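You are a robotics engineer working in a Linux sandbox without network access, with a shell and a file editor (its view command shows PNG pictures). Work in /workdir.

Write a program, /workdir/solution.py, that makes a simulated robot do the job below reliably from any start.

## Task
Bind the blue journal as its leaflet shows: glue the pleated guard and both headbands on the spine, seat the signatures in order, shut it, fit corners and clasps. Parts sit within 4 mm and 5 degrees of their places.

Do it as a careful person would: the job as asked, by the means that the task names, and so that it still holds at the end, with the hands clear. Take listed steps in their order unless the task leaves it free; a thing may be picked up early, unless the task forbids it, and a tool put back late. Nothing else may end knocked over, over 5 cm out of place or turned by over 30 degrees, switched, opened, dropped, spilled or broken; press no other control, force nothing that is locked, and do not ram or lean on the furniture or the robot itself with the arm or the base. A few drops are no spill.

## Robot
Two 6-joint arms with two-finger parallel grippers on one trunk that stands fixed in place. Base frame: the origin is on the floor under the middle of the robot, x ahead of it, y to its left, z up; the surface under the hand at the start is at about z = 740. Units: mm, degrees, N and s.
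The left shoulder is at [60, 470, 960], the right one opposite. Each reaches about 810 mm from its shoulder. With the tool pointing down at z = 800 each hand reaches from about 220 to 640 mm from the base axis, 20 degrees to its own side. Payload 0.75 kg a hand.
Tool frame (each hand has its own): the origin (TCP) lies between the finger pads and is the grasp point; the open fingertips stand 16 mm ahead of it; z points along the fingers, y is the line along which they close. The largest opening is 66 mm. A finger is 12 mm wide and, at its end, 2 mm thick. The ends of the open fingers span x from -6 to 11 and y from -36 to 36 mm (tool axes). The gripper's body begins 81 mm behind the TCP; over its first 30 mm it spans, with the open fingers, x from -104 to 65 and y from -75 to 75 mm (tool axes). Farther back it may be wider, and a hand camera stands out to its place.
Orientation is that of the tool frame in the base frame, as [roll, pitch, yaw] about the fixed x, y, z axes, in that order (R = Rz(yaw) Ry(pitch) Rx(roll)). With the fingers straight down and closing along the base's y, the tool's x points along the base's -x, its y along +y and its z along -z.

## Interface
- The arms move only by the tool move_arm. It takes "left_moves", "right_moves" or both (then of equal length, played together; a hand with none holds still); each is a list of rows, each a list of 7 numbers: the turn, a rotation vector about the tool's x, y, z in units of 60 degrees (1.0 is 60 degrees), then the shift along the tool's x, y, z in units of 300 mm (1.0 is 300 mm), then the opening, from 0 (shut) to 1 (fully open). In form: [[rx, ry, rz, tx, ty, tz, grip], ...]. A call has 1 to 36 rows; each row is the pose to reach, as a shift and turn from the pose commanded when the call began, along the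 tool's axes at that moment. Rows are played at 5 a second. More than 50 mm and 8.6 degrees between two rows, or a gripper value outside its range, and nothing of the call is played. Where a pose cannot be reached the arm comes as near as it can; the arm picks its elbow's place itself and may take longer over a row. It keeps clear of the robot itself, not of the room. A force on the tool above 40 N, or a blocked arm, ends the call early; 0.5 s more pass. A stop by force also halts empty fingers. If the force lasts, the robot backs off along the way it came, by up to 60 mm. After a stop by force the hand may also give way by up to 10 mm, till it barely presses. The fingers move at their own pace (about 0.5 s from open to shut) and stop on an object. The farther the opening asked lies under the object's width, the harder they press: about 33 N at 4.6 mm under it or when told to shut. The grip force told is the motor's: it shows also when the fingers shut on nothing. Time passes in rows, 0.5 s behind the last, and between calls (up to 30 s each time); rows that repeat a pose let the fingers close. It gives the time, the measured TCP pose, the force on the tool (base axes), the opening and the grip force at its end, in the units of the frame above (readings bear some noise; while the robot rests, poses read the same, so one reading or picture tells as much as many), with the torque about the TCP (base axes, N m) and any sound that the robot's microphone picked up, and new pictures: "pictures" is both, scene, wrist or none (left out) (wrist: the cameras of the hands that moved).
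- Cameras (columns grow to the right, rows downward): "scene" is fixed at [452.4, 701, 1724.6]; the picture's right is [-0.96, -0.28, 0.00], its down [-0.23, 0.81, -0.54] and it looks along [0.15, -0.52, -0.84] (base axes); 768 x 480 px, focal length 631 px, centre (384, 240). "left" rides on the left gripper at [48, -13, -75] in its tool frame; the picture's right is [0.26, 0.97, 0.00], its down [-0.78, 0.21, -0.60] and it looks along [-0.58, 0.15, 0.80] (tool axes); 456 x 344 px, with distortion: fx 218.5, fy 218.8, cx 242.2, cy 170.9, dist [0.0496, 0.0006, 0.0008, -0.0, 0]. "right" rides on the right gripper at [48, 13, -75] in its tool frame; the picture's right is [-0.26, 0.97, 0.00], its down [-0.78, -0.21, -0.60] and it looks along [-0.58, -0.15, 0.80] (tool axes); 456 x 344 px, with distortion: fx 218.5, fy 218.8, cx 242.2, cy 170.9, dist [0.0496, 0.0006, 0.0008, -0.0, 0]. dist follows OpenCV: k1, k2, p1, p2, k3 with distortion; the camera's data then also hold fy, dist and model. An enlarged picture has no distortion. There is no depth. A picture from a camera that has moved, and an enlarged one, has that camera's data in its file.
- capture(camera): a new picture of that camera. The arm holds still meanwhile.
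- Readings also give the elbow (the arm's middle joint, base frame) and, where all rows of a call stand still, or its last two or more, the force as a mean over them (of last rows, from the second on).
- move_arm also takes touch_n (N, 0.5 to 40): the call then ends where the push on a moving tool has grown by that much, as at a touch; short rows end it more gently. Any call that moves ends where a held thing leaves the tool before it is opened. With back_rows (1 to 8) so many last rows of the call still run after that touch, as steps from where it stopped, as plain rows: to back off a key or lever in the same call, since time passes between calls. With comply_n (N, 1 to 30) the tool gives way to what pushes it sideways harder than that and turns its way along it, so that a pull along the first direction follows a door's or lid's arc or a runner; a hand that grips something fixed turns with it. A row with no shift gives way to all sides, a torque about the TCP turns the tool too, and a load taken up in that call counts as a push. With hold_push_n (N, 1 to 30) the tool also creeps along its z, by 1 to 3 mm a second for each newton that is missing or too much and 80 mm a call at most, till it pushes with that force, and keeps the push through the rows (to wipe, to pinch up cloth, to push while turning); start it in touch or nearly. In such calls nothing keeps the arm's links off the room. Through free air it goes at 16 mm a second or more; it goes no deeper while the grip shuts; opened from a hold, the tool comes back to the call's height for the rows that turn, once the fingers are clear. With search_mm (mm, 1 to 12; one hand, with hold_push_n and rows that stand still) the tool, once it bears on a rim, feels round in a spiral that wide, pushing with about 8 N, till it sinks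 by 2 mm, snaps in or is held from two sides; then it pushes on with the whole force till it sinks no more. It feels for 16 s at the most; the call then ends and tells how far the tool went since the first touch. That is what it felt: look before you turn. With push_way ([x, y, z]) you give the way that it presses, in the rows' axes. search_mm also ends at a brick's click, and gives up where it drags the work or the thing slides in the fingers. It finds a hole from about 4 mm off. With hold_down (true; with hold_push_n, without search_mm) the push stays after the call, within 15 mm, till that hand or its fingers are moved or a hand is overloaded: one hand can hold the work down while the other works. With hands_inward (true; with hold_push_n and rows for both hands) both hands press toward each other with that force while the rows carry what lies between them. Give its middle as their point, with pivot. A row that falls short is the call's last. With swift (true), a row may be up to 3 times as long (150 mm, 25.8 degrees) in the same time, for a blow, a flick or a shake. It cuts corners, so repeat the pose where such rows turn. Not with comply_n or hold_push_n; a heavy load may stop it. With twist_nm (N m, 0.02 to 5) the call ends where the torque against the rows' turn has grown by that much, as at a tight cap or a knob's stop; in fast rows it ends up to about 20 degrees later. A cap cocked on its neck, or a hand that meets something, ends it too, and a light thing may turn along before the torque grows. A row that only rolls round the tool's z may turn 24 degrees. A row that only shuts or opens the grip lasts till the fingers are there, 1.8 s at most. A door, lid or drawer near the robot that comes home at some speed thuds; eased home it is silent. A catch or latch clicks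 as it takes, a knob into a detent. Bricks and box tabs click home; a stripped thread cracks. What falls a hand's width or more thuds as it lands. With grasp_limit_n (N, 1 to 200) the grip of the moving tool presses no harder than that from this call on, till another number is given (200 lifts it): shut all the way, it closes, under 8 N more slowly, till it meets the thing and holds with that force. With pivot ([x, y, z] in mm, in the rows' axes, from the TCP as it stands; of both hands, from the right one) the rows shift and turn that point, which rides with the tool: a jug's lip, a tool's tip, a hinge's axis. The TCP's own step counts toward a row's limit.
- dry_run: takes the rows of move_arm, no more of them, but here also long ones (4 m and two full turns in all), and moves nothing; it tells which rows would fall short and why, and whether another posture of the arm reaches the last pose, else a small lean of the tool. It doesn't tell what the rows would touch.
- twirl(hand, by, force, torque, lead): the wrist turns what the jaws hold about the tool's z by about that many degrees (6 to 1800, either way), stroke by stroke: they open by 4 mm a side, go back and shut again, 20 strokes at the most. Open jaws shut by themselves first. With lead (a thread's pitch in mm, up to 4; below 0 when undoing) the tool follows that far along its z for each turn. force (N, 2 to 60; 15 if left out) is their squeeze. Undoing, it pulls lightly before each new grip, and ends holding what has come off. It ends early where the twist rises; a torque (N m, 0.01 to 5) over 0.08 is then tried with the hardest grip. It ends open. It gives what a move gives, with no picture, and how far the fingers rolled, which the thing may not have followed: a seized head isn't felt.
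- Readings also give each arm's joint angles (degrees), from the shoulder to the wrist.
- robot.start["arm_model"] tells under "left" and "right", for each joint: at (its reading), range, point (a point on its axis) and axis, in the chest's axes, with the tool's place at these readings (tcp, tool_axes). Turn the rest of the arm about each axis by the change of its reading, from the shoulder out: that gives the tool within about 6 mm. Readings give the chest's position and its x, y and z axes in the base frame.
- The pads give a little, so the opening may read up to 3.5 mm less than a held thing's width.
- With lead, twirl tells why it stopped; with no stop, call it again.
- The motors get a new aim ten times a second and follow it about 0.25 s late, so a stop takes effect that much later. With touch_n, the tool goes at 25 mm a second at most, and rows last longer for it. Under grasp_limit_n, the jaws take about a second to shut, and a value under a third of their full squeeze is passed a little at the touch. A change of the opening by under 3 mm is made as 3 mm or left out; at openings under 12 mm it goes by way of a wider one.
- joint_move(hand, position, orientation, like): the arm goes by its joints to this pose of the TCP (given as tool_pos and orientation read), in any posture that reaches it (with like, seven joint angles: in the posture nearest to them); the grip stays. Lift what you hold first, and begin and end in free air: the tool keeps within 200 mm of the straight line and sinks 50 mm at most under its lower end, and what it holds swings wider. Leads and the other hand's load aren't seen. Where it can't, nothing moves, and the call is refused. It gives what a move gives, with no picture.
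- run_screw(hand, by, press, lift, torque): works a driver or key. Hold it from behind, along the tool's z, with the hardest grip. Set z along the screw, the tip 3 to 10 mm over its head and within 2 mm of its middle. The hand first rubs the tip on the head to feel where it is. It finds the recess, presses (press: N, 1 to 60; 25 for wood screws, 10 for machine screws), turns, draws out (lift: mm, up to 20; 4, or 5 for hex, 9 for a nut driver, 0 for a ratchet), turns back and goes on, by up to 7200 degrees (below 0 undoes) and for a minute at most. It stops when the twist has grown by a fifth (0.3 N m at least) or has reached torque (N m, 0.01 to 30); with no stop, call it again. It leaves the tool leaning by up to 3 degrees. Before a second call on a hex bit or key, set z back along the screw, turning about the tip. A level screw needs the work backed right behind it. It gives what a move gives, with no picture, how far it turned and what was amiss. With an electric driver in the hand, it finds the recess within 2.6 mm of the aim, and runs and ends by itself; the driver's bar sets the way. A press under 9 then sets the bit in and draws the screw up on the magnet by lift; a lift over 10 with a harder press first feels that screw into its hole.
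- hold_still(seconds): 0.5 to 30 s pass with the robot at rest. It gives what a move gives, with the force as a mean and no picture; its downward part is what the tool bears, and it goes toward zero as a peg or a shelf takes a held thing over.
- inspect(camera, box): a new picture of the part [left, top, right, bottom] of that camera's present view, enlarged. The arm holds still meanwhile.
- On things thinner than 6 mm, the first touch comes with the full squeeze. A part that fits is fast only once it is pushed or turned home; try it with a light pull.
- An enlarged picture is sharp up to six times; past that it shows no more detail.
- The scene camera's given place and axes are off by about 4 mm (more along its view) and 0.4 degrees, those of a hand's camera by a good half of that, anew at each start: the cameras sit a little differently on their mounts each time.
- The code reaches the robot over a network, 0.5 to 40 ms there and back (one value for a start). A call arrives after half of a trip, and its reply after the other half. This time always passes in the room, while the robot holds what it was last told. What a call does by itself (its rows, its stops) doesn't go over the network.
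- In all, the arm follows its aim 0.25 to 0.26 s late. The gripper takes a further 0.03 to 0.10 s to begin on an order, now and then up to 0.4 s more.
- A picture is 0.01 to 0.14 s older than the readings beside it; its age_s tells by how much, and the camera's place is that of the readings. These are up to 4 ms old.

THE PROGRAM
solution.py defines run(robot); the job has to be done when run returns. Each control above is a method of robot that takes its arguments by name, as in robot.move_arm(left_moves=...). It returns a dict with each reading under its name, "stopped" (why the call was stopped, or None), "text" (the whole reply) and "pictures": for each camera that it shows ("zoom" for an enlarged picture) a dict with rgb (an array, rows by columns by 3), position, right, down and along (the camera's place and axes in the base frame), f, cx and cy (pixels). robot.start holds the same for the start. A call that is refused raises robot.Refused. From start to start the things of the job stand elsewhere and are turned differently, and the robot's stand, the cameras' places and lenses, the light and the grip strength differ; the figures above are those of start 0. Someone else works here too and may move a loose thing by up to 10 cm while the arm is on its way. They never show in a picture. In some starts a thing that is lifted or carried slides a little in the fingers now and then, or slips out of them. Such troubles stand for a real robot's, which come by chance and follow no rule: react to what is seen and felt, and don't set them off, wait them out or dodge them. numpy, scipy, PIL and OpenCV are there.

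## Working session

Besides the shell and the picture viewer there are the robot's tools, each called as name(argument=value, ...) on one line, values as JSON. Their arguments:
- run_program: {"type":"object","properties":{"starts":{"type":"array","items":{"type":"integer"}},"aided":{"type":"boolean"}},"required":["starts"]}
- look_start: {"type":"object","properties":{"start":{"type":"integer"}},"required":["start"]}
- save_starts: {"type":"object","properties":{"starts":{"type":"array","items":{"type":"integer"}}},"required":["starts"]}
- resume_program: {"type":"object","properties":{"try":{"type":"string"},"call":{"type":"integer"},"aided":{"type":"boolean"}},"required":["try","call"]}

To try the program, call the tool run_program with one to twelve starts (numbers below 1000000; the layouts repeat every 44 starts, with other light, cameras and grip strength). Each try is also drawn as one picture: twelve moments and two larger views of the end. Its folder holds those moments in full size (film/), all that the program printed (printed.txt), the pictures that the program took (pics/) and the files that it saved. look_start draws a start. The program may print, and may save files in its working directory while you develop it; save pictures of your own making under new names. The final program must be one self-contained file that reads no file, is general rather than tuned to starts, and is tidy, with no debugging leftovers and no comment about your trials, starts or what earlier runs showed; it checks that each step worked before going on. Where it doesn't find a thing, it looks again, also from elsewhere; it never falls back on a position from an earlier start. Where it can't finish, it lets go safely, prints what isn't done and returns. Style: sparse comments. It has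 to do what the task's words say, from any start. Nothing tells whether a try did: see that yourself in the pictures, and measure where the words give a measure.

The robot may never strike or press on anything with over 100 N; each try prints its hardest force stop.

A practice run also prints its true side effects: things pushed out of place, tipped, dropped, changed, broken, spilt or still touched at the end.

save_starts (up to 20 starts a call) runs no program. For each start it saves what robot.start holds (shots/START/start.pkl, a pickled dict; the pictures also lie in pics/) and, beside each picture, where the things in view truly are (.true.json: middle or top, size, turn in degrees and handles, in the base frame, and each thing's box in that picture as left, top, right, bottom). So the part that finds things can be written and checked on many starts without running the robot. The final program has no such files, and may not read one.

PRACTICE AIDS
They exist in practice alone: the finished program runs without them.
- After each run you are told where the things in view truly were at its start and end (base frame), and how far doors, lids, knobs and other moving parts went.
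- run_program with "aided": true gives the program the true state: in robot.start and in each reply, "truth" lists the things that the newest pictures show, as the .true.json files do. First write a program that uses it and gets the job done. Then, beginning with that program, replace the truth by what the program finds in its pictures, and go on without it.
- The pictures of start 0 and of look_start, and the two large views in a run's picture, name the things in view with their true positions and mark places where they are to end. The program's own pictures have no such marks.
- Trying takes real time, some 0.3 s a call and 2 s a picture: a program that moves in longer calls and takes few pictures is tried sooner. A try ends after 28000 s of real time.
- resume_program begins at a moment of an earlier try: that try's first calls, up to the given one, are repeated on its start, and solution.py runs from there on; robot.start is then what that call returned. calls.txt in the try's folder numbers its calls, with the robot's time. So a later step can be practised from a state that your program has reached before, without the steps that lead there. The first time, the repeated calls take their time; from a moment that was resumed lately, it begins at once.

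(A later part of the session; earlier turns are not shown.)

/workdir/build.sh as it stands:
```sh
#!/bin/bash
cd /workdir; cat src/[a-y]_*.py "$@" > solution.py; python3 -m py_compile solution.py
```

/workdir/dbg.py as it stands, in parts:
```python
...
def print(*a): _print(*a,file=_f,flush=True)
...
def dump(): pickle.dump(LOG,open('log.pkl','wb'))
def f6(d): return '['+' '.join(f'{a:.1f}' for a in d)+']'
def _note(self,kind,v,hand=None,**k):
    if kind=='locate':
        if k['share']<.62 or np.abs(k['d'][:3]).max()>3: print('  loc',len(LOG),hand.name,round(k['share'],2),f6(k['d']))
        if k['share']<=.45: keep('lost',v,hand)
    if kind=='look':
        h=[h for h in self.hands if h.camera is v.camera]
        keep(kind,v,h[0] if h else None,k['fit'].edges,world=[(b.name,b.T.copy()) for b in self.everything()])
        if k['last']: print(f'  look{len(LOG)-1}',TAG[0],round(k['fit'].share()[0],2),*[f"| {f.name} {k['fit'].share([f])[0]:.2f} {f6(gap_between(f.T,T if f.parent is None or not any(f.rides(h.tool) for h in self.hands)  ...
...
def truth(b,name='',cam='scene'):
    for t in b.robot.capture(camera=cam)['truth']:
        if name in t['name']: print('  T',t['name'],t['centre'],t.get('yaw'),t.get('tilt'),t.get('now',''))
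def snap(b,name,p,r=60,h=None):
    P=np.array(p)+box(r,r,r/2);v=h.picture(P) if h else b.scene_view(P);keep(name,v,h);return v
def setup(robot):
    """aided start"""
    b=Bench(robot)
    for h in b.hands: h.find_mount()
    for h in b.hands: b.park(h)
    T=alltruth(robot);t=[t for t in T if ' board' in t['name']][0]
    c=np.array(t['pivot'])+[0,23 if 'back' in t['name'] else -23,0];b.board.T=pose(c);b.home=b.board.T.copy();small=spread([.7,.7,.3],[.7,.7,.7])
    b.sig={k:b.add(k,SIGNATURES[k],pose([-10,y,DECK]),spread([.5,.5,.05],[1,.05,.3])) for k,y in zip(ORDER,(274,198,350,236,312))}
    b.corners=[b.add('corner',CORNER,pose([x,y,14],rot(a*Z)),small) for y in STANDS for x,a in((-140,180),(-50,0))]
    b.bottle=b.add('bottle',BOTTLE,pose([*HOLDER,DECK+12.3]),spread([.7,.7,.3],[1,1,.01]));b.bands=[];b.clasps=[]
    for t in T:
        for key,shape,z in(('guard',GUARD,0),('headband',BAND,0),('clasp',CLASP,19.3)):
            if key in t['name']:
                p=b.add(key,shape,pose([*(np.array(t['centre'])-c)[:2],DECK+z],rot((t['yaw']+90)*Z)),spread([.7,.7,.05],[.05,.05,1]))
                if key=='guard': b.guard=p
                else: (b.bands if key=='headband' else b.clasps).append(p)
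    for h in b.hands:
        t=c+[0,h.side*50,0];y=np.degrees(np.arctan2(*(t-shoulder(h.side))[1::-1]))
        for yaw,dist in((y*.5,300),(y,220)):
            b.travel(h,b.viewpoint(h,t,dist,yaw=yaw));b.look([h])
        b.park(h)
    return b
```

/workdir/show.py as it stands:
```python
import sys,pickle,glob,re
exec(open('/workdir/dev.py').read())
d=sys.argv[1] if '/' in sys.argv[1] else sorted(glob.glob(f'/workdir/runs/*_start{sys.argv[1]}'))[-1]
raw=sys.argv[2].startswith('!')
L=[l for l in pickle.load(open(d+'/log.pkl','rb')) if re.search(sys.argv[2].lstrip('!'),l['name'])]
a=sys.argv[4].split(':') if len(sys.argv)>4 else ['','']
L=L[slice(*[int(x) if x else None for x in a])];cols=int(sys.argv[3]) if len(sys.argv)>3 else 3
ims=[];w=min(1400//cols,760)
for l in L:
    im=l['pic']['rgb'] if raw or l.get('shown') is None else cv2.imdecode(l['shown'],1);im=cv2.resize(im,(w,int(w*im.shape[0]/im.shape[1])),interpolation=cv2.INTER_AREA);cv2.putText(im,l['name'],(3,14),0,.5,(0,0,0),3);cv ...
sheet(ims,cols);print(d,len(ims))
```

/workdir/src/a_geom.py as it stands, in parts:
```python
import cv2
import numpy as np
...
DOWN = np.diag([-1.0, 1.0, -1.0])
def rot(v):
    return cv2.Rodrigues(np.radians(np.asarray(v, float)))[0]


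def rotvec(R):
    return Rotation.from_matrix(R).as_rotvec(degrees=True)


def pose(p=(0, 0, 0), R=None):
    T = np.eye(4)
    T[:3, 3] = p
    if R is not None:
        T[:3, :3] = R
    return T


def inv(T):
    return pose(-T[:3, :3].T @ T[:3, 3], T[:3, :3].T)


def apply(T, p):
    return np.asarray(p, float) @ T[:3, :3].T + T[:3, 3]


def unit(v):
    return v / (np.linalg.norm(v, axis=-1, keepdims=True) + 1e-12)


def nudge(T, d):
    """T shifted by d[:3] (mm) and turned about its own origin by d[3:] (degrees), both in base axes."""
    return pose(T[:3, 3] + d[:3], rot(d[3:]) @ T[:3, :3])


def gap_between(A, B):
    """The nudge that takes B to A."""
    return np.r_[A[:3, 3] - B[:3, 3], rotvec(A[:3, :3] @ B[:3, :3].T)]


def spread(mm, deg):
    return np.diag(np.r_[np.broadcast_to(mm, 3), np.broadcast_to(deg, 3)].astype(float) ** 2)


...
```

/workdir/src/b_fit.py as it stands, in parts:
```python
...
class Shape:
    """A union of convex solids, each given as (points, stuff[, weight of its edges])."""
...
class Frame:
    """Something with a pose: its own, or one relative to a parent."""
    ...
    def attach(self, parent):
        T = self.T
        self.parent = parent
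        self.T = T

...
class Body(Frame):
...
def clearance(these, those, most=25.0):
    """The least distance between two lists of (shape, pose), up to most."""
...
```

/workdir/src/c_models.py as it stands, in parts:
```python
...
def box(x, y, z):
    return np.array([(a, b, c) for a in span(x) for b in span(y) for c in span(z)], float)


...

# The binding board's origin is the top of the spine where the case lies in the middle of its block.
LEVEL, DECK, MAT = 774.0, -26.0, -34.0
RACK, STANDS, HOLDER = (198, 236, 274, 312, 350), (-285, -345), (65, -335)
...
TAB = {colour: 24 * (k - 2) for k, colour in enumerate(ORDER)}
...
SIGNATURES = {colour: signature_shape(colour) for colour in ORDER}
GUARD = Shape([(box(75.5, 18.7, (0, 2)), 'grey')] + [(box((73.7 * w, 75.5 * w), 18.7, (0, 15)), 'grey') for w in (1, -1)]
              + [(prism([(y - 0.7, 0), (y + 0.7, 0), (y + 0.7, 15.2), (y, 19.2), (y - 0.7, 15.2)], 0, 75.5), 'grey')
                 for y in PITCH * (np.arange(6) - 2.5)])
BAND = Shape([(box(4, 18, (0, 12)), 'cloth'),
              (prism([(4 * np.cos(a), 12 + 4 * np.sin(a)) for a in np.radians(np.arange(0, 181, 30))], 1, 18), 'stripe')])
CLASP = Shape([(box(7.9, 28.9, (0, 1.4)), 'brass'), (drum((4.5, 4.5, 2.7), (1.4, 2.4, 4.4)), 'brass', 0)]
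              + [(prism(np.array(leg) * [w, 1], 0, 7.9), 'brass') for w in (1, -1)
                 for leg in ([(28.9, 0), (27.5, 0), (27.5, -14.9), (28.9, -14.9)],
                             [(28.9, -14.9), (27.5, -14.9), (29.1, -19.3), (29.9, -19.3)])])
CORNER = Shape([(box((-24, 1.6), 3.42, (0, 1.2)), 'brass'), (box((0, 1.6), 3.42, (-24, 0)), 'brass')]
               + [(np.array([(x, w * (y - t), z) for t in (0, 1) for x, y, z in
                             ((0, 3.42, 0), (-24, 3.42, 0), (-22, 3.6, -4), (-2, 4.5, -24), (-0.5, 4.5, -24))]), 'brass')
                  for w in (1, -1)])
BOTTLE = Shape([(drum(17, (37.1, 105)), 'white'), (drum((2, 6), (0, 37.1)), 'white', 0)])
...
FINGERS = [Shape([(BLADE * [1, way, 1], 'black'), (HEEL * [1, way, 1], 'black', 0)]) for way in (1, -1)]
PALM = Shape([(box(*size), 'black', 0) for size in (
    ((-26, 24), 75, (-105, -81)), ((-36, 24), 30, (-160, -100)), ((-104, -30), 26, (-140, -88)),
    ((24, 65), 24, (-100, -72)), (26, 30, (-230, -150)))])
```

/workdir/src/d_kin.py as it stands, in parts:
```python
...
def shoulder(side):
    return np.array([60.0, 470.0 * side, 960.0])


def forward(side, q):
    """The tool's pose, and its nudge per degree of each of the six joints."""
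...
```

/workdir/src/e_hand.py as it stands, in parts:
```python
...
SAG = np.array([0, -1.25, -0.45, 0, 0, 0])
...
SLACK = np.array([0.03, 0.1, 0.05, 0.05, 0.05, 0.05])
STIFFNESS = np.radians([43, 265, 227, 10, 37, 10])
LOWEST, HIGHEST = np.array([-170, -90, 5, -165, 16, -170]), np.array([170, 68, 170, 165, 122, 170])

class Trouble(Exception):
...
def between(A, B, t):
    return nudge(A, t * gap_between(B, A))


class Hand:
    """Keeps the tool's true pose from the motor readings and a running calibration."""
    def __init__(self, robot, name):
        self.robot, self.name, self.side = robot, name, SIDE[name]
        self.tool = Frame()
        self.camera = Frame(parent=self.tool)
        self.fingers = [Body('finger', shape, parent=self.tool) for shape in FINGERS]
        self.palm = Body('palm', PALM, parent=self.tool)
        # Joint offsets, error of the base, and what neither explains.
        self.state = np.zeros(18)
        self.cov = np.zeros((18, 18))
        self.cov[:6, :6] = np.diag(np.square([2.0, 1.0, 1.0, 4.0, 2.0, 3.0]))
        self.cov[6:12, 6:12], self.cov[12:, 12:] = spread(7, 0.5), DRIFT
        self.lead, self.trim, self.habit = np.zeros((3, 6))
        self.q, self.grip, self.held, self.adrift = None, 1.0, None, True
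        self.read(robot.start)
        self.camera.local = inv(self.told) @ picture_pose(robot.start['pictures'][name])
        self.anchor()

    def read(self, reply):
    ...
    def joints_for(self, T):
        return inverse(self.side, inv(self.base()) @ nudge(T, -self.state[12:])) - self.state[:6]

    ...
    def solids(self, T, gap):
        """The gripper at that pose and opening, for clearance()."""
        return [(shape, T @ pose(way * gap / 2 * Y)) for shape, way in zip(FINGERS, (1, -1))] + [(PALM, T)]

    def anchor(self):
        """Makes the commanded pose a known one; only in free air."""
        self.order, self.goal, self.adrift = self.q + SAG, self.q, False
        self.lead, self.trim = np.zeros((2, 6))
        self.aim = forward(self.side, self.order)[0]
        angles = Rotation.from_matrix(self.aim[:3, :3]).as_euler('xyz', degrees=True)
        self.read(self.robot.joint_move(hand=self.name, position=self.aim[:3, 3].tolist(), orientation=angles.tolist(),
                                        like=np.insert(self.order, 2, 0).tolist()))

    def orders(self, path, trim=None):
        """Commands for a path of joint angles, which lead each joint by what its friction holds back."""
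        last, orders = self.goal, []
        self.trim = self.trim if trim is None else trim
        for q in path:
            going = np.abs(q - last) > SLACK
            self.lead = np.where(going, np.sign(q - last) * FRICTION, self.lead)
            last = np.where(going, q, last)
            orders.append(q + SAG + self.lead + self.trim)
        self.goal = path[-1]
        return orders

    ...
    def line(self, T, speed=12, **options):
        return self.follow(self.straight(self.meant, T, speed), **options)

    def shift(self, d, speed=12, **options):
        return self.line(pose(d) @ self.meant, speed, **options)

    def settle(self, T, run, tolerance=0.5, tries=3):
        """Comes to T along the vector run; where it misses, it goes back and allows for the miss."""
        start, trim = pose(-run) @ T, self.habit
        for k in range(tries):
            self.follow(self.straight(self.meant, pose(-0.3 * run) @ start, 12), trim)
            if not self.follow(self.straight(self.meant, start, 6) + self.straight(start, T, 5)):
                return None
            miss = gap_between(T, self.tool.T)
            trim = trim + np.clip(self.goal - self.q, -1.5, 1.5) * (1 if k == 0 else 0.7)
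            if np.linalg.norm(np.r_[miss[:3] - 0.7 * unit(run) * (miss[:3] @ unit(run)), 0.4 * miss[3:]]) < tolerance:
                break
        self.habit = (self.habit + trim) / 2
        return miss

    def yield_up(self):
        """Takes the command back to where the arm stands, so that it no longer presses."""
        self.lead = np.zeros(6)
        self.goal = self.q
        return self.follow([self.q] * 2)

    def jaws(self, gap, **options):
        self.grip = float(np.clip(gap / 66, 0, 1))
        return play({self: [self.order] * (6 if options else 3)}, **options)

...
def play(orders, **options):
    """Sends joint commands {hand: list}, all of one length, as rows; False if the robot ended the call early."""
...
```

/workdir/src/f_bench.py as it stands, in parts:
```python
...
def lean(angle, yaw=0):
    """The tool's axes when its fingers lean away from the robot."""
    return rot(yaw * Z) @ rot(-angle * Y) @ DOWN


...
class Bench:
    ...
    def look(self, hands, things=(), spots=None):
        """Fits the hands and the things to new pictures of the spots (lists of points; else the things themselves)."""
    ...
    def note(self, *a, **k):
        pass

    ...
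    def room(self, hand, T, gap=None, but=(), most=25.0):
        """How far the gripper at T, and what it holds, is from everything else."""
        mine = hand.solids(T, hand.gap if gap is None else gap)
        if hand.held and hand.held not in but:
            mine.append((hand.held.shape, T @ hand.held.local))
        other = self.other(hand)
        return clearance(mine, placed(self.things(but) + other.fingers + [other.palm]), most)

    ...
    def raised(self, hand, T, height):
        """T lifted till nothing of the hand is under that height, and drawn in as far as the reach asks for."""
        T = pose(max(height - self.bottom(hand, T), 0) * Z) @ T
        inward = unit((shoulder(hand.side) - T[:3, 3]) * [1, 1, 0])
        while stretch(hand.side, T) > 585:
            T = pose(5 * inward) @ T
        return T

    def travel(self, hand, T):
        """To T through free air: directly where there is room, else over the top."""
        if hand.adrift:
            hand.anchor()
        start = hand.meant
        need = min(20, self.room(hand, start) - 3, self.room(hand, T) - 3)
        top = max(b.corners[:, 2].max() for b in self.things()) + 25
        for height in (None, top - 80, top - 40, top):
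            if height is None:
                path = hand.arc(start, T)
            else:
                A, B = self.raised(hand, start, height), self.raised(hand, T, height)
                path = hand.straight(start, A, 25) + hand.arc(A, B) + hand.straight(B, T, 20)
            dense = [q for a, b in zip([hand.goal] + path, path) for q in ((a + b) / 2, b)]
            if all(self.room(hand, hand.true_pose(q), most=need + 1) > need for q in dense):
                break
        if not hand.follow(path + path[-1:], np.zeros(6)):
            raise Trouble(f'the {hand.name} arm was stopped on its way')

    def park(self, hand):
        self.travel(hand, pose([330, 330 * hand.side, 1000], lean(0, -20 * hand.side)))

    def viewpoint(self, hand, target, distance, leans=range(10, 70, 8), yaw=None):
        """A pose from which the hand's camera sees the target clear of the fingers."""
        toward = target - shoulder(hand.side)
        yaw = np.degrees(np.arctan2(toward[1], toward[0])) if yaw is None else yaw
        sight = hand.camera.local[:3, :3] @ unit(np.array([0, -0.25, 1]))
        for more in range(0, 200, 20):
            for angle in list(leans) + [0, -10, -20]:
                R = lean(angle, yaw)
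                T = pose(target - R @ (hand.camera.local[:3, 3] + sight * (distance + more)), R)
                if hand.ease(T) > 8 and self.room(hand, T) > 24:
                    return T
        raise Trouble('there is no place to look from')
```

```bash
cd /workdir
python3 - <<'E'
p='src/e_hand.py';s=open(p).read()
a=s.index('    def anchor(self):');b=s.index('    def orders(')
s=s[:a]+'''    def send(self, order):
        """A joint move; it ends more exactly than rows do and makes the commanded pose a known one."""
        aim = forward(self.side, order)[0]
        angles = Rotation.from_matrix(aim[:3, :3]).as_euler('xyz', degrees=True)
        try:
            self.read(self.robot.joint_move(hand=self.name, position=aim[:3, 3].tolist(), orientation=angles.tolist(),
                                            like=np.insert(order, 2, 0).tolist()))
        except self.robot.Refused:
            return play({self: [order]})
        self.order, self.aim, self.adrift = order, aim, False
        return not self.reply['stopped']

'''+s[b:]
s=s.replace('''        self.anchor()
''','''        self.goal, self.order = self.q, self.q + SAG
        self.aim = forward(self.side, self.order)[0]
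''')
a=s.index('    def settle(self');b=s.index('    def yield_up(')
s=s[:a]+'''    def step(self, T):
        """A short, exact move."""
        return self.send(self.orders([self.joints_for(T)])[0])

    def settle(self, T, run=-12 * Z, tolerance=0.6, tries=4):
        """Comes to T along the vector run; where it misses, it goes back and allows for the miss."""
        for k in range(tries):
            goal = self.joints_for(T)
            way = goal - self.joints_for(pose(-run) @ T)
            side = (way > 0).astype(int), np.arange(6)
            for q in goal - np.where(way > 0, 1, -1) * np.maximum(np.abs(way), PLAY), goal:
                self.send(self.orders([q], self.habit[side])[0])
            fresh = np.abs(goal - self.practised).max() > 3
            self.habit[side] += np.clip(goal - self.q, -1, 1) * (1 if fresh else 0.55)
            self.practised = goal
            miss = gap_between(T, self.tool.T)
            if np.linalg.norm(np.r_[miss[:3] - 0.6 * unit(run) * (miss[:3] @ unit(run)), 0.4 * miss[3:]]) < tolerance:
                break
        return miss

'''+s[b:]
s=s.replace("        self.lead, self.trim, self.habit = np.zeros((3, 6))\n","        self.lead, self.trim, self.practised = np.zeros((3, 6))\n        self.habit = np.zeros((2, 6))\n")
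s=s.replace("STIFFNESS = np.radians([43, 265, 227, 10, 37, 10])\n","PLAY = np.array([0.3, 0.3, 0.3, 0.4, 0.4, 0.5])\n")
s=s.replace("Body('palm', PALM, parent=self.tool)","Body('palm', palm_shape(self.side), parent=self.tool)").replace("[(PALM, T)]","[(self.palm.shape, T)]")
open(p,'w').write(s)
p='src/c_models.py';s=open(p).read()
a=s.index('PALM = ')
s=s[:a].rstrip()+'\n'
s=s.replace('''# The binding board's origin''','''def palm_shape(side):
    """The gripper's body, its two cameras and the wrist."""
    sizes = [((-26, 24), 75, (-105, -81)), ((-36, 24), 30, (-160, -100)), ((-104, -30), 26, (-140, -88)),
             ((24, 65), (-1 * side, -25 * side), (-100, -72)), (26, 30, (-230, -150))]
    return Shape([(box(*size), 'black', 0) for size in sizes])


# The binding board's origin''')
open(p,'w').write(s)
p='src/f_bench.py';s=open(p).read()
s=s.replace("            hand.anchor()\n","            hand.step(hand.tool.T)\n")
open(p,'w').write(s)
E
cat > src/g_grasp.py <<'E'


# ---------------------------------------------------------------- taking and setting down

PINCH = np.array([3.85, 0, 11.0])
Hold = namedtuple('Hold', 'point axis width cost')
Grip = namedtuple('Grip', 'pose width opening')
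HOLDS = {
    GUARD: [Hold((x, 0, 9), Y, 37.4, abs(x) / 15) for x in (0, -20, 20, -40, 40)],
    BAND: [Hold((x, 0, 9), Y, 36, abs(x)) for x in (0, -1.5, 1.5)],
    CLASP: [Hold((0, 0, -6), Y, 57.8, 0)],
    CORNER: [Hold((-8, 0, -5), Y, 7.2, 0)],
    BOTTLE: [Hold((0, 0, 70), rot(a * Z) @ Y, 34, 0) for a in range(0, 180, 15)],
    **{SIGNATURES[colour]: [Hold((tab, 0, 98), Y, 4.8, 0)] for colour, tab in TAB.items()}}


def pinching(point, R):
    return pose(np.asarray(point, float) - R @ PINCH, R)


def above(T, height):
    return pose(height * Z) @ T


def slant(T):
    return np.degrees(np.arccos(np.clip(-T[2, 2], -1, 1)))


class Handler(Bench):
    def plan(self, hand, part, goals, holds=None, lift=25):
        """The best (cost, grip, goal) to take the part and bring it to one of the goals, or None."""
        options = []
        for hold in holds or HOLDS[part.shape]:
            across = unit(np.cross(hold.axis, Z if abs(hold.axis[2]) < 0.5 else X))
            for z in (rot(turn * hold.axis) @ across for turn in range(0, 360, 5)):
                for y in (hold.axis, -hold.axis) if (part.R @ z)[2] < -0.45 else ():
                    G = pinching(hold.point, np.c_[np.cross(y, z), y, z])
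                    first = min(hand.ease(above(part.T @ G, up)) for up in (0, lift))
                    for goal in goals if first > 2 else ():
                        ease = min(first, *(hand.ease(above(goal @ G, up)) for up in (0, lift)))
                        if ease > 2 and slant(goal @ G) < 63:
                            cost = (slant(part.T @ G) / 25) ** 2 + (slant(goal @ G) / 25) ** 2 + 25 / ease + hold.cost
                            options.append((cost, G, hold.width, goal))
        best = None
        for cost, G, width, goal in sorted(options, key=lambda option: option[0]):
            if best and cost > best[0]:
                break
            there = min(self.room(hand, above(goal @ G, up), width + 3, [part], 4) for up in (0, 10, 30))
            for spare in (6, 4, 2.5) if there > 0 else ():
                opening = min(width + 2 * spare, 66)
                here = min(self.room(hand, above(part.T @ G, up), opening, most=4) for up in (0, 10, 25, 50))
                total = cost + 3 / max(here, 0.01) + 3 / there - 1.5
                if here > 0.7 and (best is None or total < best[0]):
                    best = total, Grip(G, width, opening), goal
        return best

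    def entry(self, hand, T, gap):
        """How far over T the gripper is free to move about."""
        return next((up for up in range(4, 120, 2) if all(
            self.room(hand, pose(d + up * Z) @ T, gap, most=2) > 1.5 for d in 3 * np.array([X, -X, Y, -Y]))), 120)

    def take(self, hand, part, grip, force=200):
        hand.jaws(grip.opening)
        up = max(self.entry(hand, part.T @ grip.pose, grip.opening), 8)
        self.travel(hand, self.hover(hand, part.T @ grip.pose, up + 40))
        self.look([hand], [part])
        self.travel(hand, above(part.T @ grip.pose, up + 12))
        hand.settle(above(part.T @ grip.pose, up), tries=1)
        self.look([hand], [part])
        miss = hand.settle(above(part.T @ grip.pose, up), tolerance=0.9)
        hand.step(part.T @ grip.pose)
        self.note('take', None, hand, miss=miss, end=gap_between(part.T @ grip.pose, hand.tool.T), up=up)
        hand.jaws(0, grasp_limit_n=force)
        self.clasped(hand, part, grip)

    def hover(self, hand, T, height):
        return self.raised(hand, above(T, height), 0)

    def clasped(self, hand, part, grip):
        """The shut fingers have centred the part and squared it to their faces."""
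        part.attach(hand.tool)
        hand.held = part
        off = gap_between(part.local @ grip.pose @ pose(PINCH), pose(PINCH)) * [1, 0, 1, 0, 1, 0]
        part.local = nudge(pose(PINCH), off) @ inv(grip.pose @ pose(PINCH))
        part.cov = None

    def drag(self, goal):
        """Slides the binding board to that pose, one hand on a corner stand and one on the rack."""
        grips = {self.right: Grip(pinching((-95, STANDS[1], 5), lean(0)), 4, 20),
                 self.left: Grip(pinching((-42, RACK[-1], -8), rot(-2 * X) @ lean(0)), 18, 24)}
        for hand, grip in grips.items():
            hand.jaws(grip.opening)
            self.travel(hand, above(self.board.T @ grip.pose, 100))
            self.look([hand])
            T = self.board.T @ grip.pose
            hand.settle(above(T, 90), tolerance=1.5, tries=2)
            hand.line(above(T, 22), 10)
            self.look([hand], spots=[T[:3, 3] + box(25, 25, 25)])
            hand.settle(above(T, 12), -8 * Z, 1.0, 3)
            hand.step(T)
            hand.jaws(0, grasp_limit_n=200)
            if abs(hand.gap - grip.width) > 2.5:
                raise Trouble('no hold on the binding board')
        marks = apply(inv(self.board.T), [hand.tool.p for hand in grips])
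        for _ in range(3):
            now, meant = self.board.T, [hand.meant for hand in grips]
            far = np.linalg.norm(apply(goal, marks) - apply(now, marks), axis=1).max()
            if far < 2.5:
                break
            steps = [between(now, goal, t) @ inv(now) for t in np.linspace(0, 1, int(far / 6) + 2)[1:]]
            play({hand: hand.orders([hand.joints_for(D @ T) for D in steps]) for hand, T in zip(grips, meant)})
            ends = np.array([hand.tool.p for hand in grips])
            a, b = np.diff(ends, axis=0)[0], np.diff(marks, axis=0)[0]
            R = rot(np.degrees(np.arctan2(a[1], a[0]) - np.arctan2(b[1], b[0])) * Z)
            self.board.T = pose([*(ends.mean(0) - R @ marks.mean(0))[:2], LEVEL], R)
        for hand in grips:
            hand.yield_up()
        for hand, grip in grips.items():
            hand.jaws(grip.opening)
            hand.shift(100 * Z, 10)
            hand.cov[6:12, 6:12] += spread((1.5, 1.5, 0), (0, 0, 0.2))
E
sed -i 's/^import cv2$/from collections import namedtuple\n\nimport cv2/' src/a_geom.py
python3 - <<'E'
s=open('dbg.py').read()
s=s.replace("b=Bench(robot)","b=Handler(robot)")
s=s.replace("    if kind=='look':","    if kind not in('look','locate'): print(' ',kind,*[f'{a}={f6(x) if np.ndim(x) else x}' for a,x in k.items()])\n    if kind=='look':")
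open('dbg.py','w').write(s)
E
cat > e.py <<'E'
def run(robot):
  try:
    b=setup(robot);l,r=b.hands
    TAG[0]='drag';b.drag(pose([452,-30,LEVEL]));print(b.board.p,rotvec(b.board.R));truth(b,'board')
    b.park(l)
    TAG[0]='bottle';t=time.time()
    goals=[b.spine.T@pose([0,0,10],rot(a*Z)) for a in range(0,360,30)]
    cost,grip,goal=b.plan(r,b.bottle,goals,lift=60);print('plan',time.time()-t,cost,grip.opening,slant(goal@grip.pose),r.joints_for(goal@grip.pose))
    b.take(r,b.bottle,grip,4);print('gap',r.gap,r.squeeze,r.force)
    r.shift(50*Z,6);print('gap',r.gap,r.squeeze,r.force,r.reply['text'][-300:]);truth(b,'bottle')
    snap(b,'lifted',b.bottle.p+20*Z,50);snap(b,'lifted',b.bottle.p+20*Z,50,r)
    b.travel(l,b.viewpoint(l,b.spine.p+20*Z,170,range(55,80,5)))
    b.travel(r,goal@grip.pose);b.look([l]);print('gap',r.gap,r.squeeze)
    snap(b,'side',b.bottle.p+45*Z,70,l);snap(b,'own',b.bottle.p+25*Z,50,r);truth(b,'bottle')
    for f in(6,8,10,13,16,20,200):
        r.jaws(0,grasp_limit_n=f);print(f,'gap',r.gap,r.squeeze,[x for x in r.reply['text'].split('\n') if not x.startswith(('left','right','chest'))])
        snap(b,f'f{f}',b.bottle.p,25,l)
    r.jaws(0,grasp_limit_n=4);print('gap',r.gap,r.squeeze);r.shift(30*Z);snap(b,'after',b.spine.p,40,l);snap(b,'after',b.spine.p,60)
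    truth(b,'glue')
  finally: dump()
E
./build.sh dbg.py e.py
```

```text
(no output)
```

run_program(starts=[7], aided=true)

```text
start 7: the program crashed; ended at 92 s after 82 calls; force stops 0; side effects: nozzle glue is still touched; picture: runs/018_start7/film.png
truly, at the start (base frame, mm): pleated guard middle [527.0, -120.0, 757.0], turned -88.0 degrees; striped headband middle [575.0, -311.0, 756.0], turned 160.0 degrees; striped headband middle [530.0, -205.0, 756.0], turned -174.0 degrees; red tabbed signature middle [492.0, 339.0, 800.0], turned -90.0 degrees; yellow tabbed signature middle [492.0, 263.0, 800.0], turned -90.0 degrees; green tabbed signature middle [492.0, 415.0, 800.0], turned -90.0 degrees; blue tabbed signature middle [492.0, 301.0, 800.0], turned -90.0 degrees; purple tabbed signature middle [492.0, 377.0, 800.0], turned -90.0 degrees; brass corner middle [442.0, -220.0, 776.0], turned -90.0 degrees; brass corner middle [373.0, -220.0, 776.0], turned 90.0 degrees; brass corner middle [442.0, -280.0, 776.0], turned -90.0 degrees; brass corner middle [373.0, -280.0, 776.0], turned 90.0 degrees; brass clasp middle [407.0, -135.0, 760.0], turned -86.0 degrees; brass clasp middle [357.0, -135.0, 760.0], turned -95.0 degrees; case front board middle [502.0, 144.0, 772.0], turned to -0.0 degrees (shut 90.0, open 0.0); blue journal case middle [502.0, 65.0, 772.0], turned -90.0 degrees
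truly, at the end (base frame, mm): pleated guard middle [477.0, -216.0, 757.0], turned -88.0 degrees; striped headband middle [525.0, -407.0, 756.0], turned 160.0 degrees; striped headband middle [480.0, -301.0, 756.0], turned -174.0 degrees; red tabbed signature middle [441.0, 243.0, 800.0], turned -90.0 degrees; yellow tabbed signature middle [442.0, 167.0, 800.0], turned -90.0 degrees; green tabbed signature middle [441.0, 319.0, 800.0], turned -90.0 degrees; blue tabbed signature middle [441.0, 205.0, 800.0], turned -90.0 degrees; purple tabbed signature middle [441.0, 278.0, 800.0], turned -90.0 degrees; brass corner middle [392.0, -316.0, 776.0], turned -90.0 degrees; brass corner middle [323.0, -316.0, 776.0], turned 90.0 degrees; brass corner middle [392.0, -376.0, 776.0], turned -90.0 degrees; brass clasp middle [357.0, -231.0, 760.0], turned -86.0 degrees; brass clasp middle [307.0, -231.0, 760.0], turned -95.0 degrees; nozzle glue bottle middle [516.0, -366.0, 861.0], turned -90.0 degrees; wing nut middle [627.0, -470.0, 751.0], turned -10.0 degrees; black collar middle [595.0, -515.0, 746.0], turned -90.0 degrees
truly, parts that move: case front board turns from 90 (shut) to 0 (open) degrees: -0 at the start, -0 to -0 on the way, -0 at the end; case back board turns from 90 (shut) to 0 (open) degrees: -0 at the start, -0 to -0 on the way, -0 at the end
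Traceback (most recent call last):
  File "solution.py", line 1146, in run
    b.travel(l,b.viewpoint(l,b.spine.p+20*Z,170,range(55,80,5)))
               ~~~~~~~~~~~^^^^^^^^^^^^^^^^^^^^^^^^^^^^^^^^^^^^^
  File "solution.py", line 953, in viewpoint
    raise Trouble('there is no place to look from')
<run_path>.Trouble: there is no place to look from
```

```bash
cd /workdir && ./lg 7; python3 show.py 7 '!lifted|side|own|:f[0-9]|after' 4
```

```text
  look0  0.85 | tool [-0.4 0.7 1.2 -1.4 1.7 -1.4]
  look1  0.87 | tool [-0.5 0.4 -0.2 -0.0 -0.2 0.0]
  loc 2 right 0.86 [5.1 -8.0 -1.0 -2.9 0.7 -0.2]
  look2  0.86 | tool [4.9 -8.0 -1.0 -2.9 0.6 -0.2]
  look3  0.87 | tool [0.0 1.8 0.4 -0.1 -0.0 -0.1]
  look4 drag 0.67 | tool [1.5 -0.3 -0.1 0.1 -0.0 0.2]
  look6 drag 0.8 | tool [0.8 0.6 -0.1 -0.3 0.1 -0.1]
  look7 drag 0.74 | tool [-0.4 -0.0 -0.5 0.0 0.1 -0.1]
  look9 drag 0.68 | tool [-0.5 -0.2 -0.1 0.3 -0.0 0.3]
[451.27 -31.38 774.  ] [0.   0.   0.04]
  T case front board [452.0, 48.0, 772.0] None None -0.0
  T case back board [452.0, -110.0, 772.0] None None -0.0
plan 1.333209753036499 1.1701574589619086 46 10.000000000324903 [ 46.68  44.78  58.74   6.43  64.92 150.12]
  loc 10 right 0.59 [0.0 0.9 1.5 0.1 0.1 0.0]
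  look11 bottle 0.64 | tool [0.6 0.9 1.5 0.2 0.2 -0.0] | bottle 0.77 [0.1 0.1 0.0 0.1 0.1 -0.0]
  loc 12 right 0.58 [-0.6 -0.2 0.2 -0.0 -0.1 0.1]
  look13 bottle 0.57 | tool [-0.4 0.4 -0.5 -0.1 0.1 0.1] | bottle 0.56 [-0.1 -0.0 -0.2 -0.1 0.4 0.0]
  take miss=[-0.3 -0.5 0.2 0.0 0.2 0.1] end=[0.3 -0.2 0.7 0.1 0.1 0.0] up=8
gap 33.1 5.2 [-4.2 -0.5  1.4]
gap 33.1 4.9 [ 0.4  0.8 -4.6] er_gap: 33.1
right_gripper_force: 4.9
right_joint angles: [15.0, 32.4, 0.0, 77.3, -3.7, 76.9, -29.0]
right_elbow: [264.2, -414.8, 1182.0]
right joints allow a turn about the tool's z of: [200.0, -140.0]
chest position: [0.0, 0.0, 960.0]
chest axes: [[1.0, 0.0, 0.0], [0.0, 1.0, 0.0], [0.0, 0.0, 1.0]]
  T nozzle glue bottle [516.0, -366.0, 861.0] -90.0 1 
/workdir/runs/018_start7 2
```

```bash
cd /workdir && python3 - <<'E'
p='src/f_bench.py';s=open(p).read()
a=s.index('    def viewpoint(')
s=s[:a]+'''    def viewpoint(self, hand, target, distance, dip=50, yaw=None, busy=()):
        """A pose from which the hand's camera sees the target from about that distance and direction, clear of the busy solids."""
        toward = target - shoulder(hand.side)
        yaw = np.degrees(np.arctan2(toward[1], toward[0])) if yaw is None else yaw
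        camera, options = hand.camera.local, []
        for more, up, side, steeper, turn in product(range(0, 250, 25), (0.25, 0.05, 0.45), (0, -0.4, 0.4),
                                                     (0, -10, 10, 20, -20, 35), (0, -15, 15, -35, 35)):
            cost = more / 50 + abs(up - 0.25) * 2 + abs(side) + abs(steeper) / 12 + abs(turn) / 18
            options.append((cost, distance + more, (side, -up, 1), dip + steeper, yaw + turn))
        for _, far, spot, down, way in sorted(options):
            sight = camera[:3, :3] @ unit(np.array(spot))
            level = DOWN @ sight
            R = lean(np.degrees(np.arctan2(-level[2], level[0])) - down)
            R = rot((way - np.degrees(np.arctan2((R @ sight)[1], (R @ sight)[0]))) * Z) @ R
            T = pose(target - R @ (camera[:3, 3] + sight * far), R)
            if hand.ease(T) > 8 and self.room(hand, T) > 20 and clearance(hand.solids(T, hand.gap), busy) > 24:
                return T
        raise Trouble('there is no place to look from')
'''
open(p,'w').write(s)
s=open('src/a_geom.py').read().replace("from collections import namedtuple\n","from collections import namedtuple\nfrom itertools import product\n");open('src/a_geom.py','w').write(s)
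s=open('dbg.py').read().replace("b.viewpoint(h,t,dist,yaw=yaw)","b.viewpoint(h,t,dist,40,yaw)");open('dbg.py','w').write(s)
s=open('e.py').read().replace("170,range(55,80,5))","170,15)").replace(",r.reply['text'][-300:]","");open('e.py','w').write(s)
E
./build.sh dbg.py e.py
```

```text
(no output)
```

run_program(starts=[7], aided=true)

```text
start 7: the program ran to its end; ended at 123 s after 107 calls; force stops 0; side effects: nozzle glue is still touched; picture: runs/019_start7/film.png
truly, at the start (base frame, mm): pleated guard middle [527.0, -120.0, 757.0], turned -88.0 degrees; striped headband middle [575.0, -311.0, 756.0], turned 160.0 degrees; striped headband middle [530.0, -205.0, 756.0], turned -174.0 degrees; red tabbed signature middle [492.0, 339.0, 800.0], turned -90.0 degrees; yellow tabbed signature middle [492.0, 263.0, 800.0], turned -90.0 degrees; green tabbed signature middle [492.0, 415.0, 800.0], turned -90.0 degrees; blue tabbed signature middle [492.0, 301.0, 800.0], turned -90.0 degrees; purple tabbed signature middle [492.0, 377.0, 800.0], turned -90.0 degrees; brass corner middle [442.0, -220.0, 776.0], turned -90.0 degrees; brass corner middle [373.0, -220.0, 776.0], turned 90.0 degrees; brass corner middle [442.0, -280.0, 776.0], turned -90.0 degrees; brass corner middle [373.0, -280.0, 776.0], turned 90.0 degrees; brass clasp middle [407.0, -135.0, 760.0], turned -86.0 degrees; brass clasp middle [357.0, -135.0, 760.0], turned -95.0 degrees; case front board middle [502.0, 144.0, 772.0], turned to -0.0 degrees (shut 90.0, open 0.0); blue journal case middle [502.0, 65.0, 772.0], turned -90.0 degrees
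truly, at the end (base frame, mm): pleated guard middle [477.0, -215.0, 757.0], turned -88.0 degrees; striped headband middle [480.0, -300.0, 756.0], turned -174.0 degrees; red tabbed signature middle [441.0, 244.0, 800.0], turned -90.0 degrees; yellow tabbed signature middle [441.0, 168.0, 800.0], turned -90.0 degrees; green tabbed signature middle [441.0, 320.0, 800.0], turned -90.0 degrees; blue tabbed signature middle [441.0, 206.0, 800.0], turned -90.0 degrees; purple tabbed signature middle [441.0, 279.0, 800.0], turned -90.0 degrees; brass corner middle [391.0, -315.0, 776.0], turned -90.0 degrees; brass corner middle [322.0, -315.0, 776.0], turned 90.0 degrees; brass corner middle [391.0, -375.0, 776.0], turned -90.0 degrees; brass corner middle [322.0, -375.0, 776.0], turned 90.0 degrees; brass clasp middle [357.0, -230.0, 760.0], turned -86.0 degrees; brass clasp middle [307.0, -230.0, 760.0], turned -95.0 degrees; nozzle glue bottle middle [449.0, -32.0, 865.0], turned 120.0 degrees; case front board middle [451.0, 49.0, 772.0], turned to -0.0 degrees (shut 90.0, open 0.0); blue journal case middle [451.0, -30.0, 772.0], turned -90.0 degrees
truly, parts that move: case front board turns from 90 (shut) to 0 (open) degrees: -0 at the start, -0 to -0 on the way, -0 at the end; case back board turns from 90 (shut) to 0 (open) degrees: -0 at the start, -0 to -0 on the way, -0 at the end
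```

```bash
cd /workdir && ./lg 7 | tail -17; python3 show.py 7 '!lifted|side|own|:f[0-9]|after' 4
```

```text
  look13 bottle 0.57 | tool [-0.7 0.4 -0.8 -0.1 0.1 0.1] | bottle 0.58 [-0.0 -0.0 -0.2 -0.1 0.3 0.0]
  take miss=[-0.4 0.1 -0.0 0.2 -0.1 -0.3] end=[0.3 0.1 0.5 0.3 -0.1 -0.2] up=8
gap 33.1 4.8 [-0.1 -0.4  1.1]
gap 33.1 4.7 [ 1.5  0.6 -5.5]
  T nozzle glue bottle [514.0, -366.0, 861.0] -90.0 1 
  look16 bottle 0.82 | tool [0.8 -0.7 1.2 -0.3 -0.5 0.1]
gap 33.1 4.4
  T nozzle glue bottle [450.0, -32.0, 839.0] 120.0 1 
6 gap 33.1 4.1 ['clock: 109.6']
8 gap 32.8 5.6 ['clock: 111.4']
10 gap 32.4 9.2 ['clock: 113.1']
13 gap 32.4 12.1 ['clock: 114.9']
16 gap 32.0 15.6 ['clock: 116.7']
20 gap 32.0 19.2 ['clock: 118.5']
200 gap 31.2 31.0 ['clock: 120.2']
gap 32.8 4.2
  T nozzle glue bottle [449.0, -32.0, 865.0] 120.0 1 
/workdir/runs/019_start7 13
```

View /workdir/v/m.png

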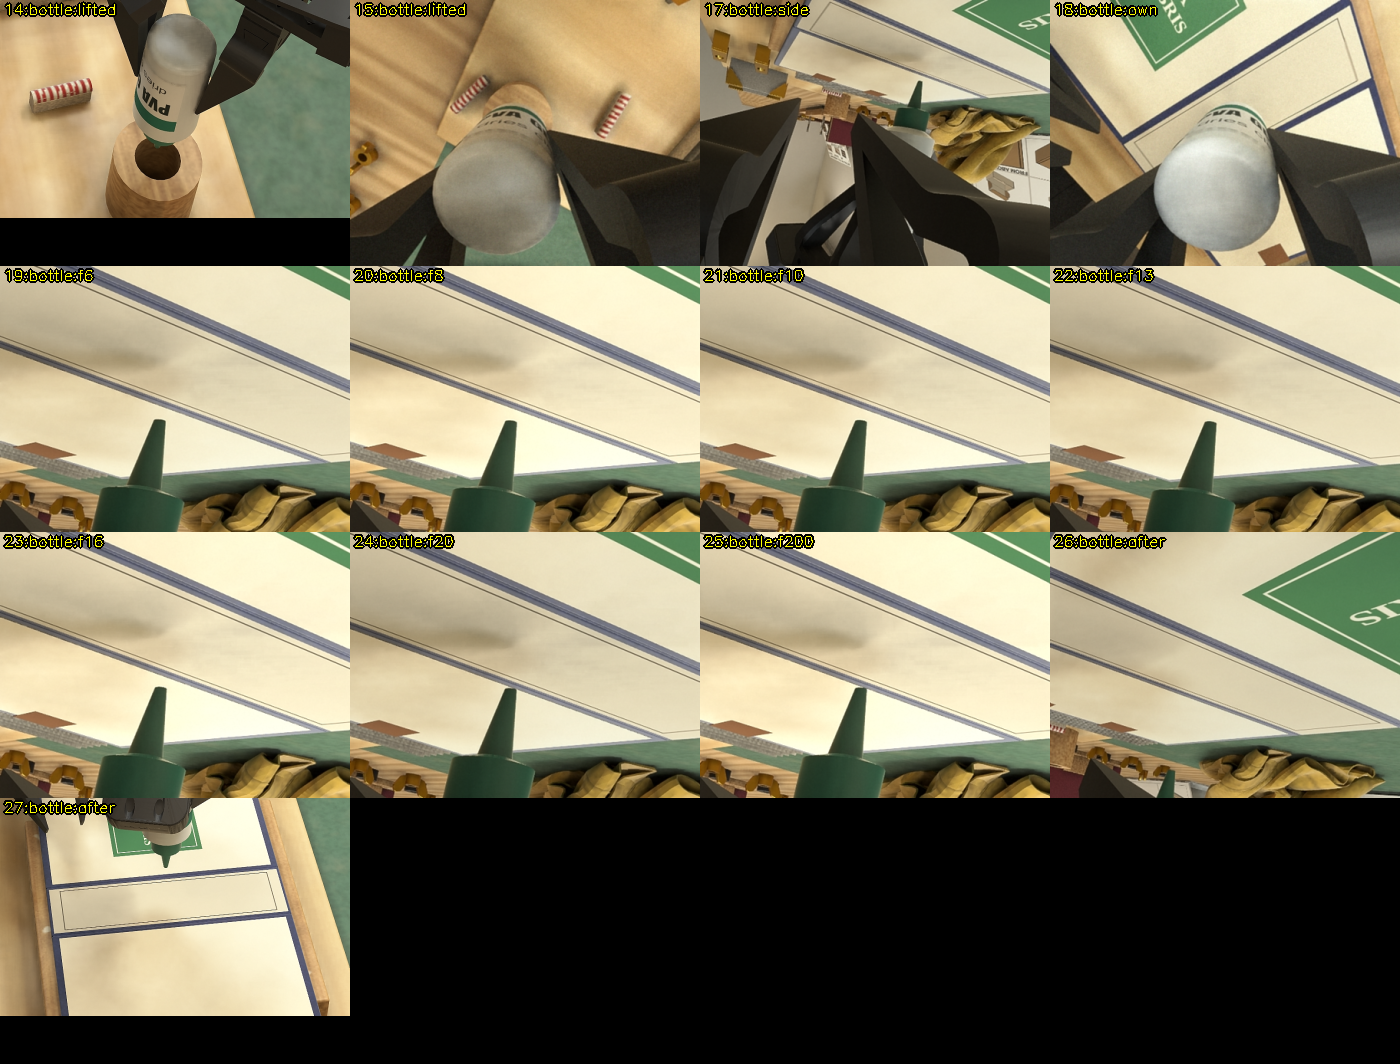

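```bash
cd /workdir && cat >> dbg.py <<'E'
import io,base64,zlib
class Proxy:
    def __init__(s,robot,n=0): s.r=robot;s.n=n;s.start=robot.start;s.Refused=robot.Refused
    def __getattr__(s,k):
        f=getattr(s.r,k)
        def g(**a):
            s.n+=1;out=f(**a)
            extra=[x for x in out['text'].split('\n') if x and not x.startswith(('left','right','chest','clock','picture','zoom'))] if k in('move_arm','joint_move','hold_still') else []
            if extra: print('  >>',s.n,k,' / '.join(extra)[:300])
            return out
        return g
def _shapes():
    d={k:v for k,v in globals().items() if isinstance(v,Shape)};d.update({'s'+k:v for k,v in SIGNATURES.items()});d.update(f0=FINGERS[0],f1=FINGERS[1]);return d
def save(b,name,**extra):
    names={id(v):k for k,v in _shapes().items()};names[id(b.robot)]='robot';f=io.BytesIO()
    class P(pickle.Pickler):
        def persistent_id(s,o):
            if isinstance(o,type) and o.__name__ in globals() and globals()[o.__name__] is o and o.__module__==Frame.__module__: return 'class:'+o.__name__
            return names.get(id(o))
    st={k:v for k,v in b.robot.start.items() if k!='truth'}
    for h in b.hands: h.reply={k:v for k,v in h.reply.items() if k not in('pictures','truth')}
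    P(f).dump((b.__dict__,st,b.robot.n,extra));open(f'ck_{name}.pkl','wb').write(f.getvalue());print('CHECKPOINT',name,'call',b.robot.n)
def load(robot,path,cls=None):
    p=Proxy(robot);d=_shapes();d['robot']=p
    class U(pickle.Unpickler):
        def persistent_load(s,k): return globals()[k[6:]] if k.startswith('class:') else d[k]
    b=object.__new__(cls or Handler);b.__dict__,p.start,p.n,extra=U(open('/workdir/runs/'+path,'rb')).load();b.x=extra;return b
E
sed -i 's/b=Handler(robot)/b=Handler(Proxy(robot));robot=b.robot/' dbg.py
cat > e.py <<'E'
def run(robot):
  try:
    b=setup(robot);l,r=b.hands
    TAG[0]='drag';b.drag(pose([452,-30,LEVEL]));b.park(l);b.park(r);save(b,'dragged')
    TAG[0]='bottle'
    goals=[b.spine.T@pose([0,0,10],rot(a*Z)) for a in range(0,360,30)]
    cost,grip,goal=b.plan(r,b.bottle,goals,lift=60)
    b.take(r,b.bottle,grip,6);r.shift(50*Z,6)
    b.travel(l,b.viewpoint(l,b.spine.p+10*Z,170,25))
    b.travel(r,goal@grip.pose);b.look([l]);save(b,'overspine',grip=grip,goal=goal)
    T=pose(-40*X)@goal@grip.pose
    for k,(z,f) in enumerate(((5,6),(2,6),(0,6),(-2,6),(5,200),(2,200),(0,200),(-3,200))):
        r.jaws(0,grasp_limit_n=f);P=pose([12*k,0,z-10])@T
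        m=r.settle(above(P,3),tries=2);r.step(P);r.read(robot.hold_still(seconds=1));b.robot.n+=1;print(z,f,apply(inv(b.spine.T),b.bottle.p),r.force,r.gap)
        snap(b,f'f{f} z{z}',b.bottle.p,22,l);r.shift(12*Z)
    r.shift(30*Z);snap(b,'after',b.spine.p,60,l);snap(b,'after',b.spine.p,60)
    truth(b,'glue')
  finally: dump()
E
./build.sh dbg.py e.py
```

```text
(no output)
```

run_program(starts=[7], aided=true)

```text
start 7: the program ran to its end; ended at 173 s after 184 calls; force stops 0; side effects: nozzle glue is still touched; picture: runs/020_start7/film.png
truly, at the start (base frame, mm): pleated guard middle [527.0, -120.0, 757.0], turned -88.0 degrees; striped headband middle [575.0, -311.0, 756.0], turned 160.0 degrees; striped headband middle [530.0, -205.0, 756.0], turned -174.0 degrees; red tabbed signature middle [492.0, 339.0, 800.0], turned -90.0 degrees; yellow tabbed signature middle [492.0, 263.0, 800.0], turned -90.0 degrees; green tabbed signature middle [492.0, 415.0, 800.0], turned -90.0 degrees; blue tabbed signature middle [492.0, 301.0, 800.0], turned -90.0 degrees; purple tabbed signature middle [492.0, 377.0, 800.0], turned -90.0 degrees; brass corner middle [442.0, -220.0, 776.0], turned -90.0 degrees; brass corner middle [373.0, -220.0, 776.0], turned 90.0 degrees; brass corner middle [442.0, -280.0, 776.0], turned -90.0 degrees; brass corner middle [373.0, -280.0, 776.0], turned 90.0 degrees; brass clasp middle [407.0, -135.0, 760.0], turned -86.0 degrees; brass clasp middle [357.0, -135.0, 760.0], turned -95.0 degrees; case front board middle [502.0, 144.0, 772.0], turned to -0.0 degrees (shut 90.0, open 0.0); blue journal case middle [502.0, 65.0, 772.0], turned -90.0 degrees
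truly, at the end (base frame, mm): pleated guard middle [477.0, -215.0, 757.0], turned -88.0 degrees; striped headband middle [480.0, -300.0, 756.0], turned -174.0 degrees; red tabbed signature middle [441.0, 244.0, 800.0], turned -90.0 degrees; yellow tabbed signature middle [441.0, 168.0, 800.0], turned -90.0 degrees; green tabbed signature middle [441.0, 318.0, 801.0], turned -90.0 degrees; blue tabbed signature middle [441.0, 206.0, 800.0], turned -90.0 degrees; purple tabbed signature middle [441.0, 279.0, 800.0], turned -90.0 degrees; brass corner middle [392.0, -315.0, 776.0], turned -90.0 degrees; brass corner middle [323.0, -315.0, 776.0], turned 90.0 degrees; brass corner middle [392.0, -375.0, 776.0], turned -90.0 degrees; brass corner middle [323.0, -375.0, 776.0], turned 90.0 degrees; brass clasp middle [357.0, -230.0, 760.0], turned -86.0 degrees; brass clasp middle [307.0, -230.0, 760.0], turned -95.0 degrees; nozzle glue bottle middle [493.0, -32.0, 865.0], turned 60.0 degrees; case front board middle [451.0, 49.0, 772.0], turned to -0.0 degrees (shut 90.0, open 0.0); blue journal case middle [452.0, -30.0, 772.0], turned -90.0 degrees
truly, parts that move: case front board turns from 90 (shut) to 0 (open) degrees: -0 at the start, -0 to -0 on the way, -0 at the end; case back board turns from 90 (shut) to 0 (open) degrees: -0 at the start, -0 to -0 on the way, -0 at the end
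```

```bash
cd /workdir && ./lg 7 | grep -v look | tail -17; python3 show.py 7 '!:f[0-9]|after' 4; tail -2 runs/020_start7/calls.txt
```

```text
  loc 2 right 0.78 [6.9 -7.7 -2.4 -3.0 0.4 0.0]
CHECKPOINT dragged call 61
  take miss=[0.2 -0.5 0.2 -0.1 0.1 -0.2] end=[-0.2 -0.7 0.1 -0.1 0.1 -0.2] up=8
CHECKPOINT overspine call 81
5 6 [-35.58  -3.29   4.13] [ 1.8 -2.3  2.2] 32.8
2 6 [-35.82   3.78  -2.06] [1.2 0.4 1.9] 32.8
0 6 [-16.94  -1.32   0.01] [-0.3 -1.   0.6] 32.8
-2 6 [-4.1   0.19 -1.94] [0.6 0.1 4.8] 32.8
5 200 [7.89 1.08 4.83] [0.6 0.4 0.8] 31.6
2 200 [19.94  1.1   1.63] [ 1.2 -0.1  1.8] 31.6
0 200 [32.53  0.15 -0.19] [0.6 0.3 1. ] 31.6
-3 200 [43.75  0.12 -2.09] [2.4 1.8 5.1] 31.6
  T nozzle glue bottle [493.0, -32.0, 865.0] 60.0 0 
/workdir/runs/020_start7 10
154 173.4 s inspect
155 173.5 s capture
```

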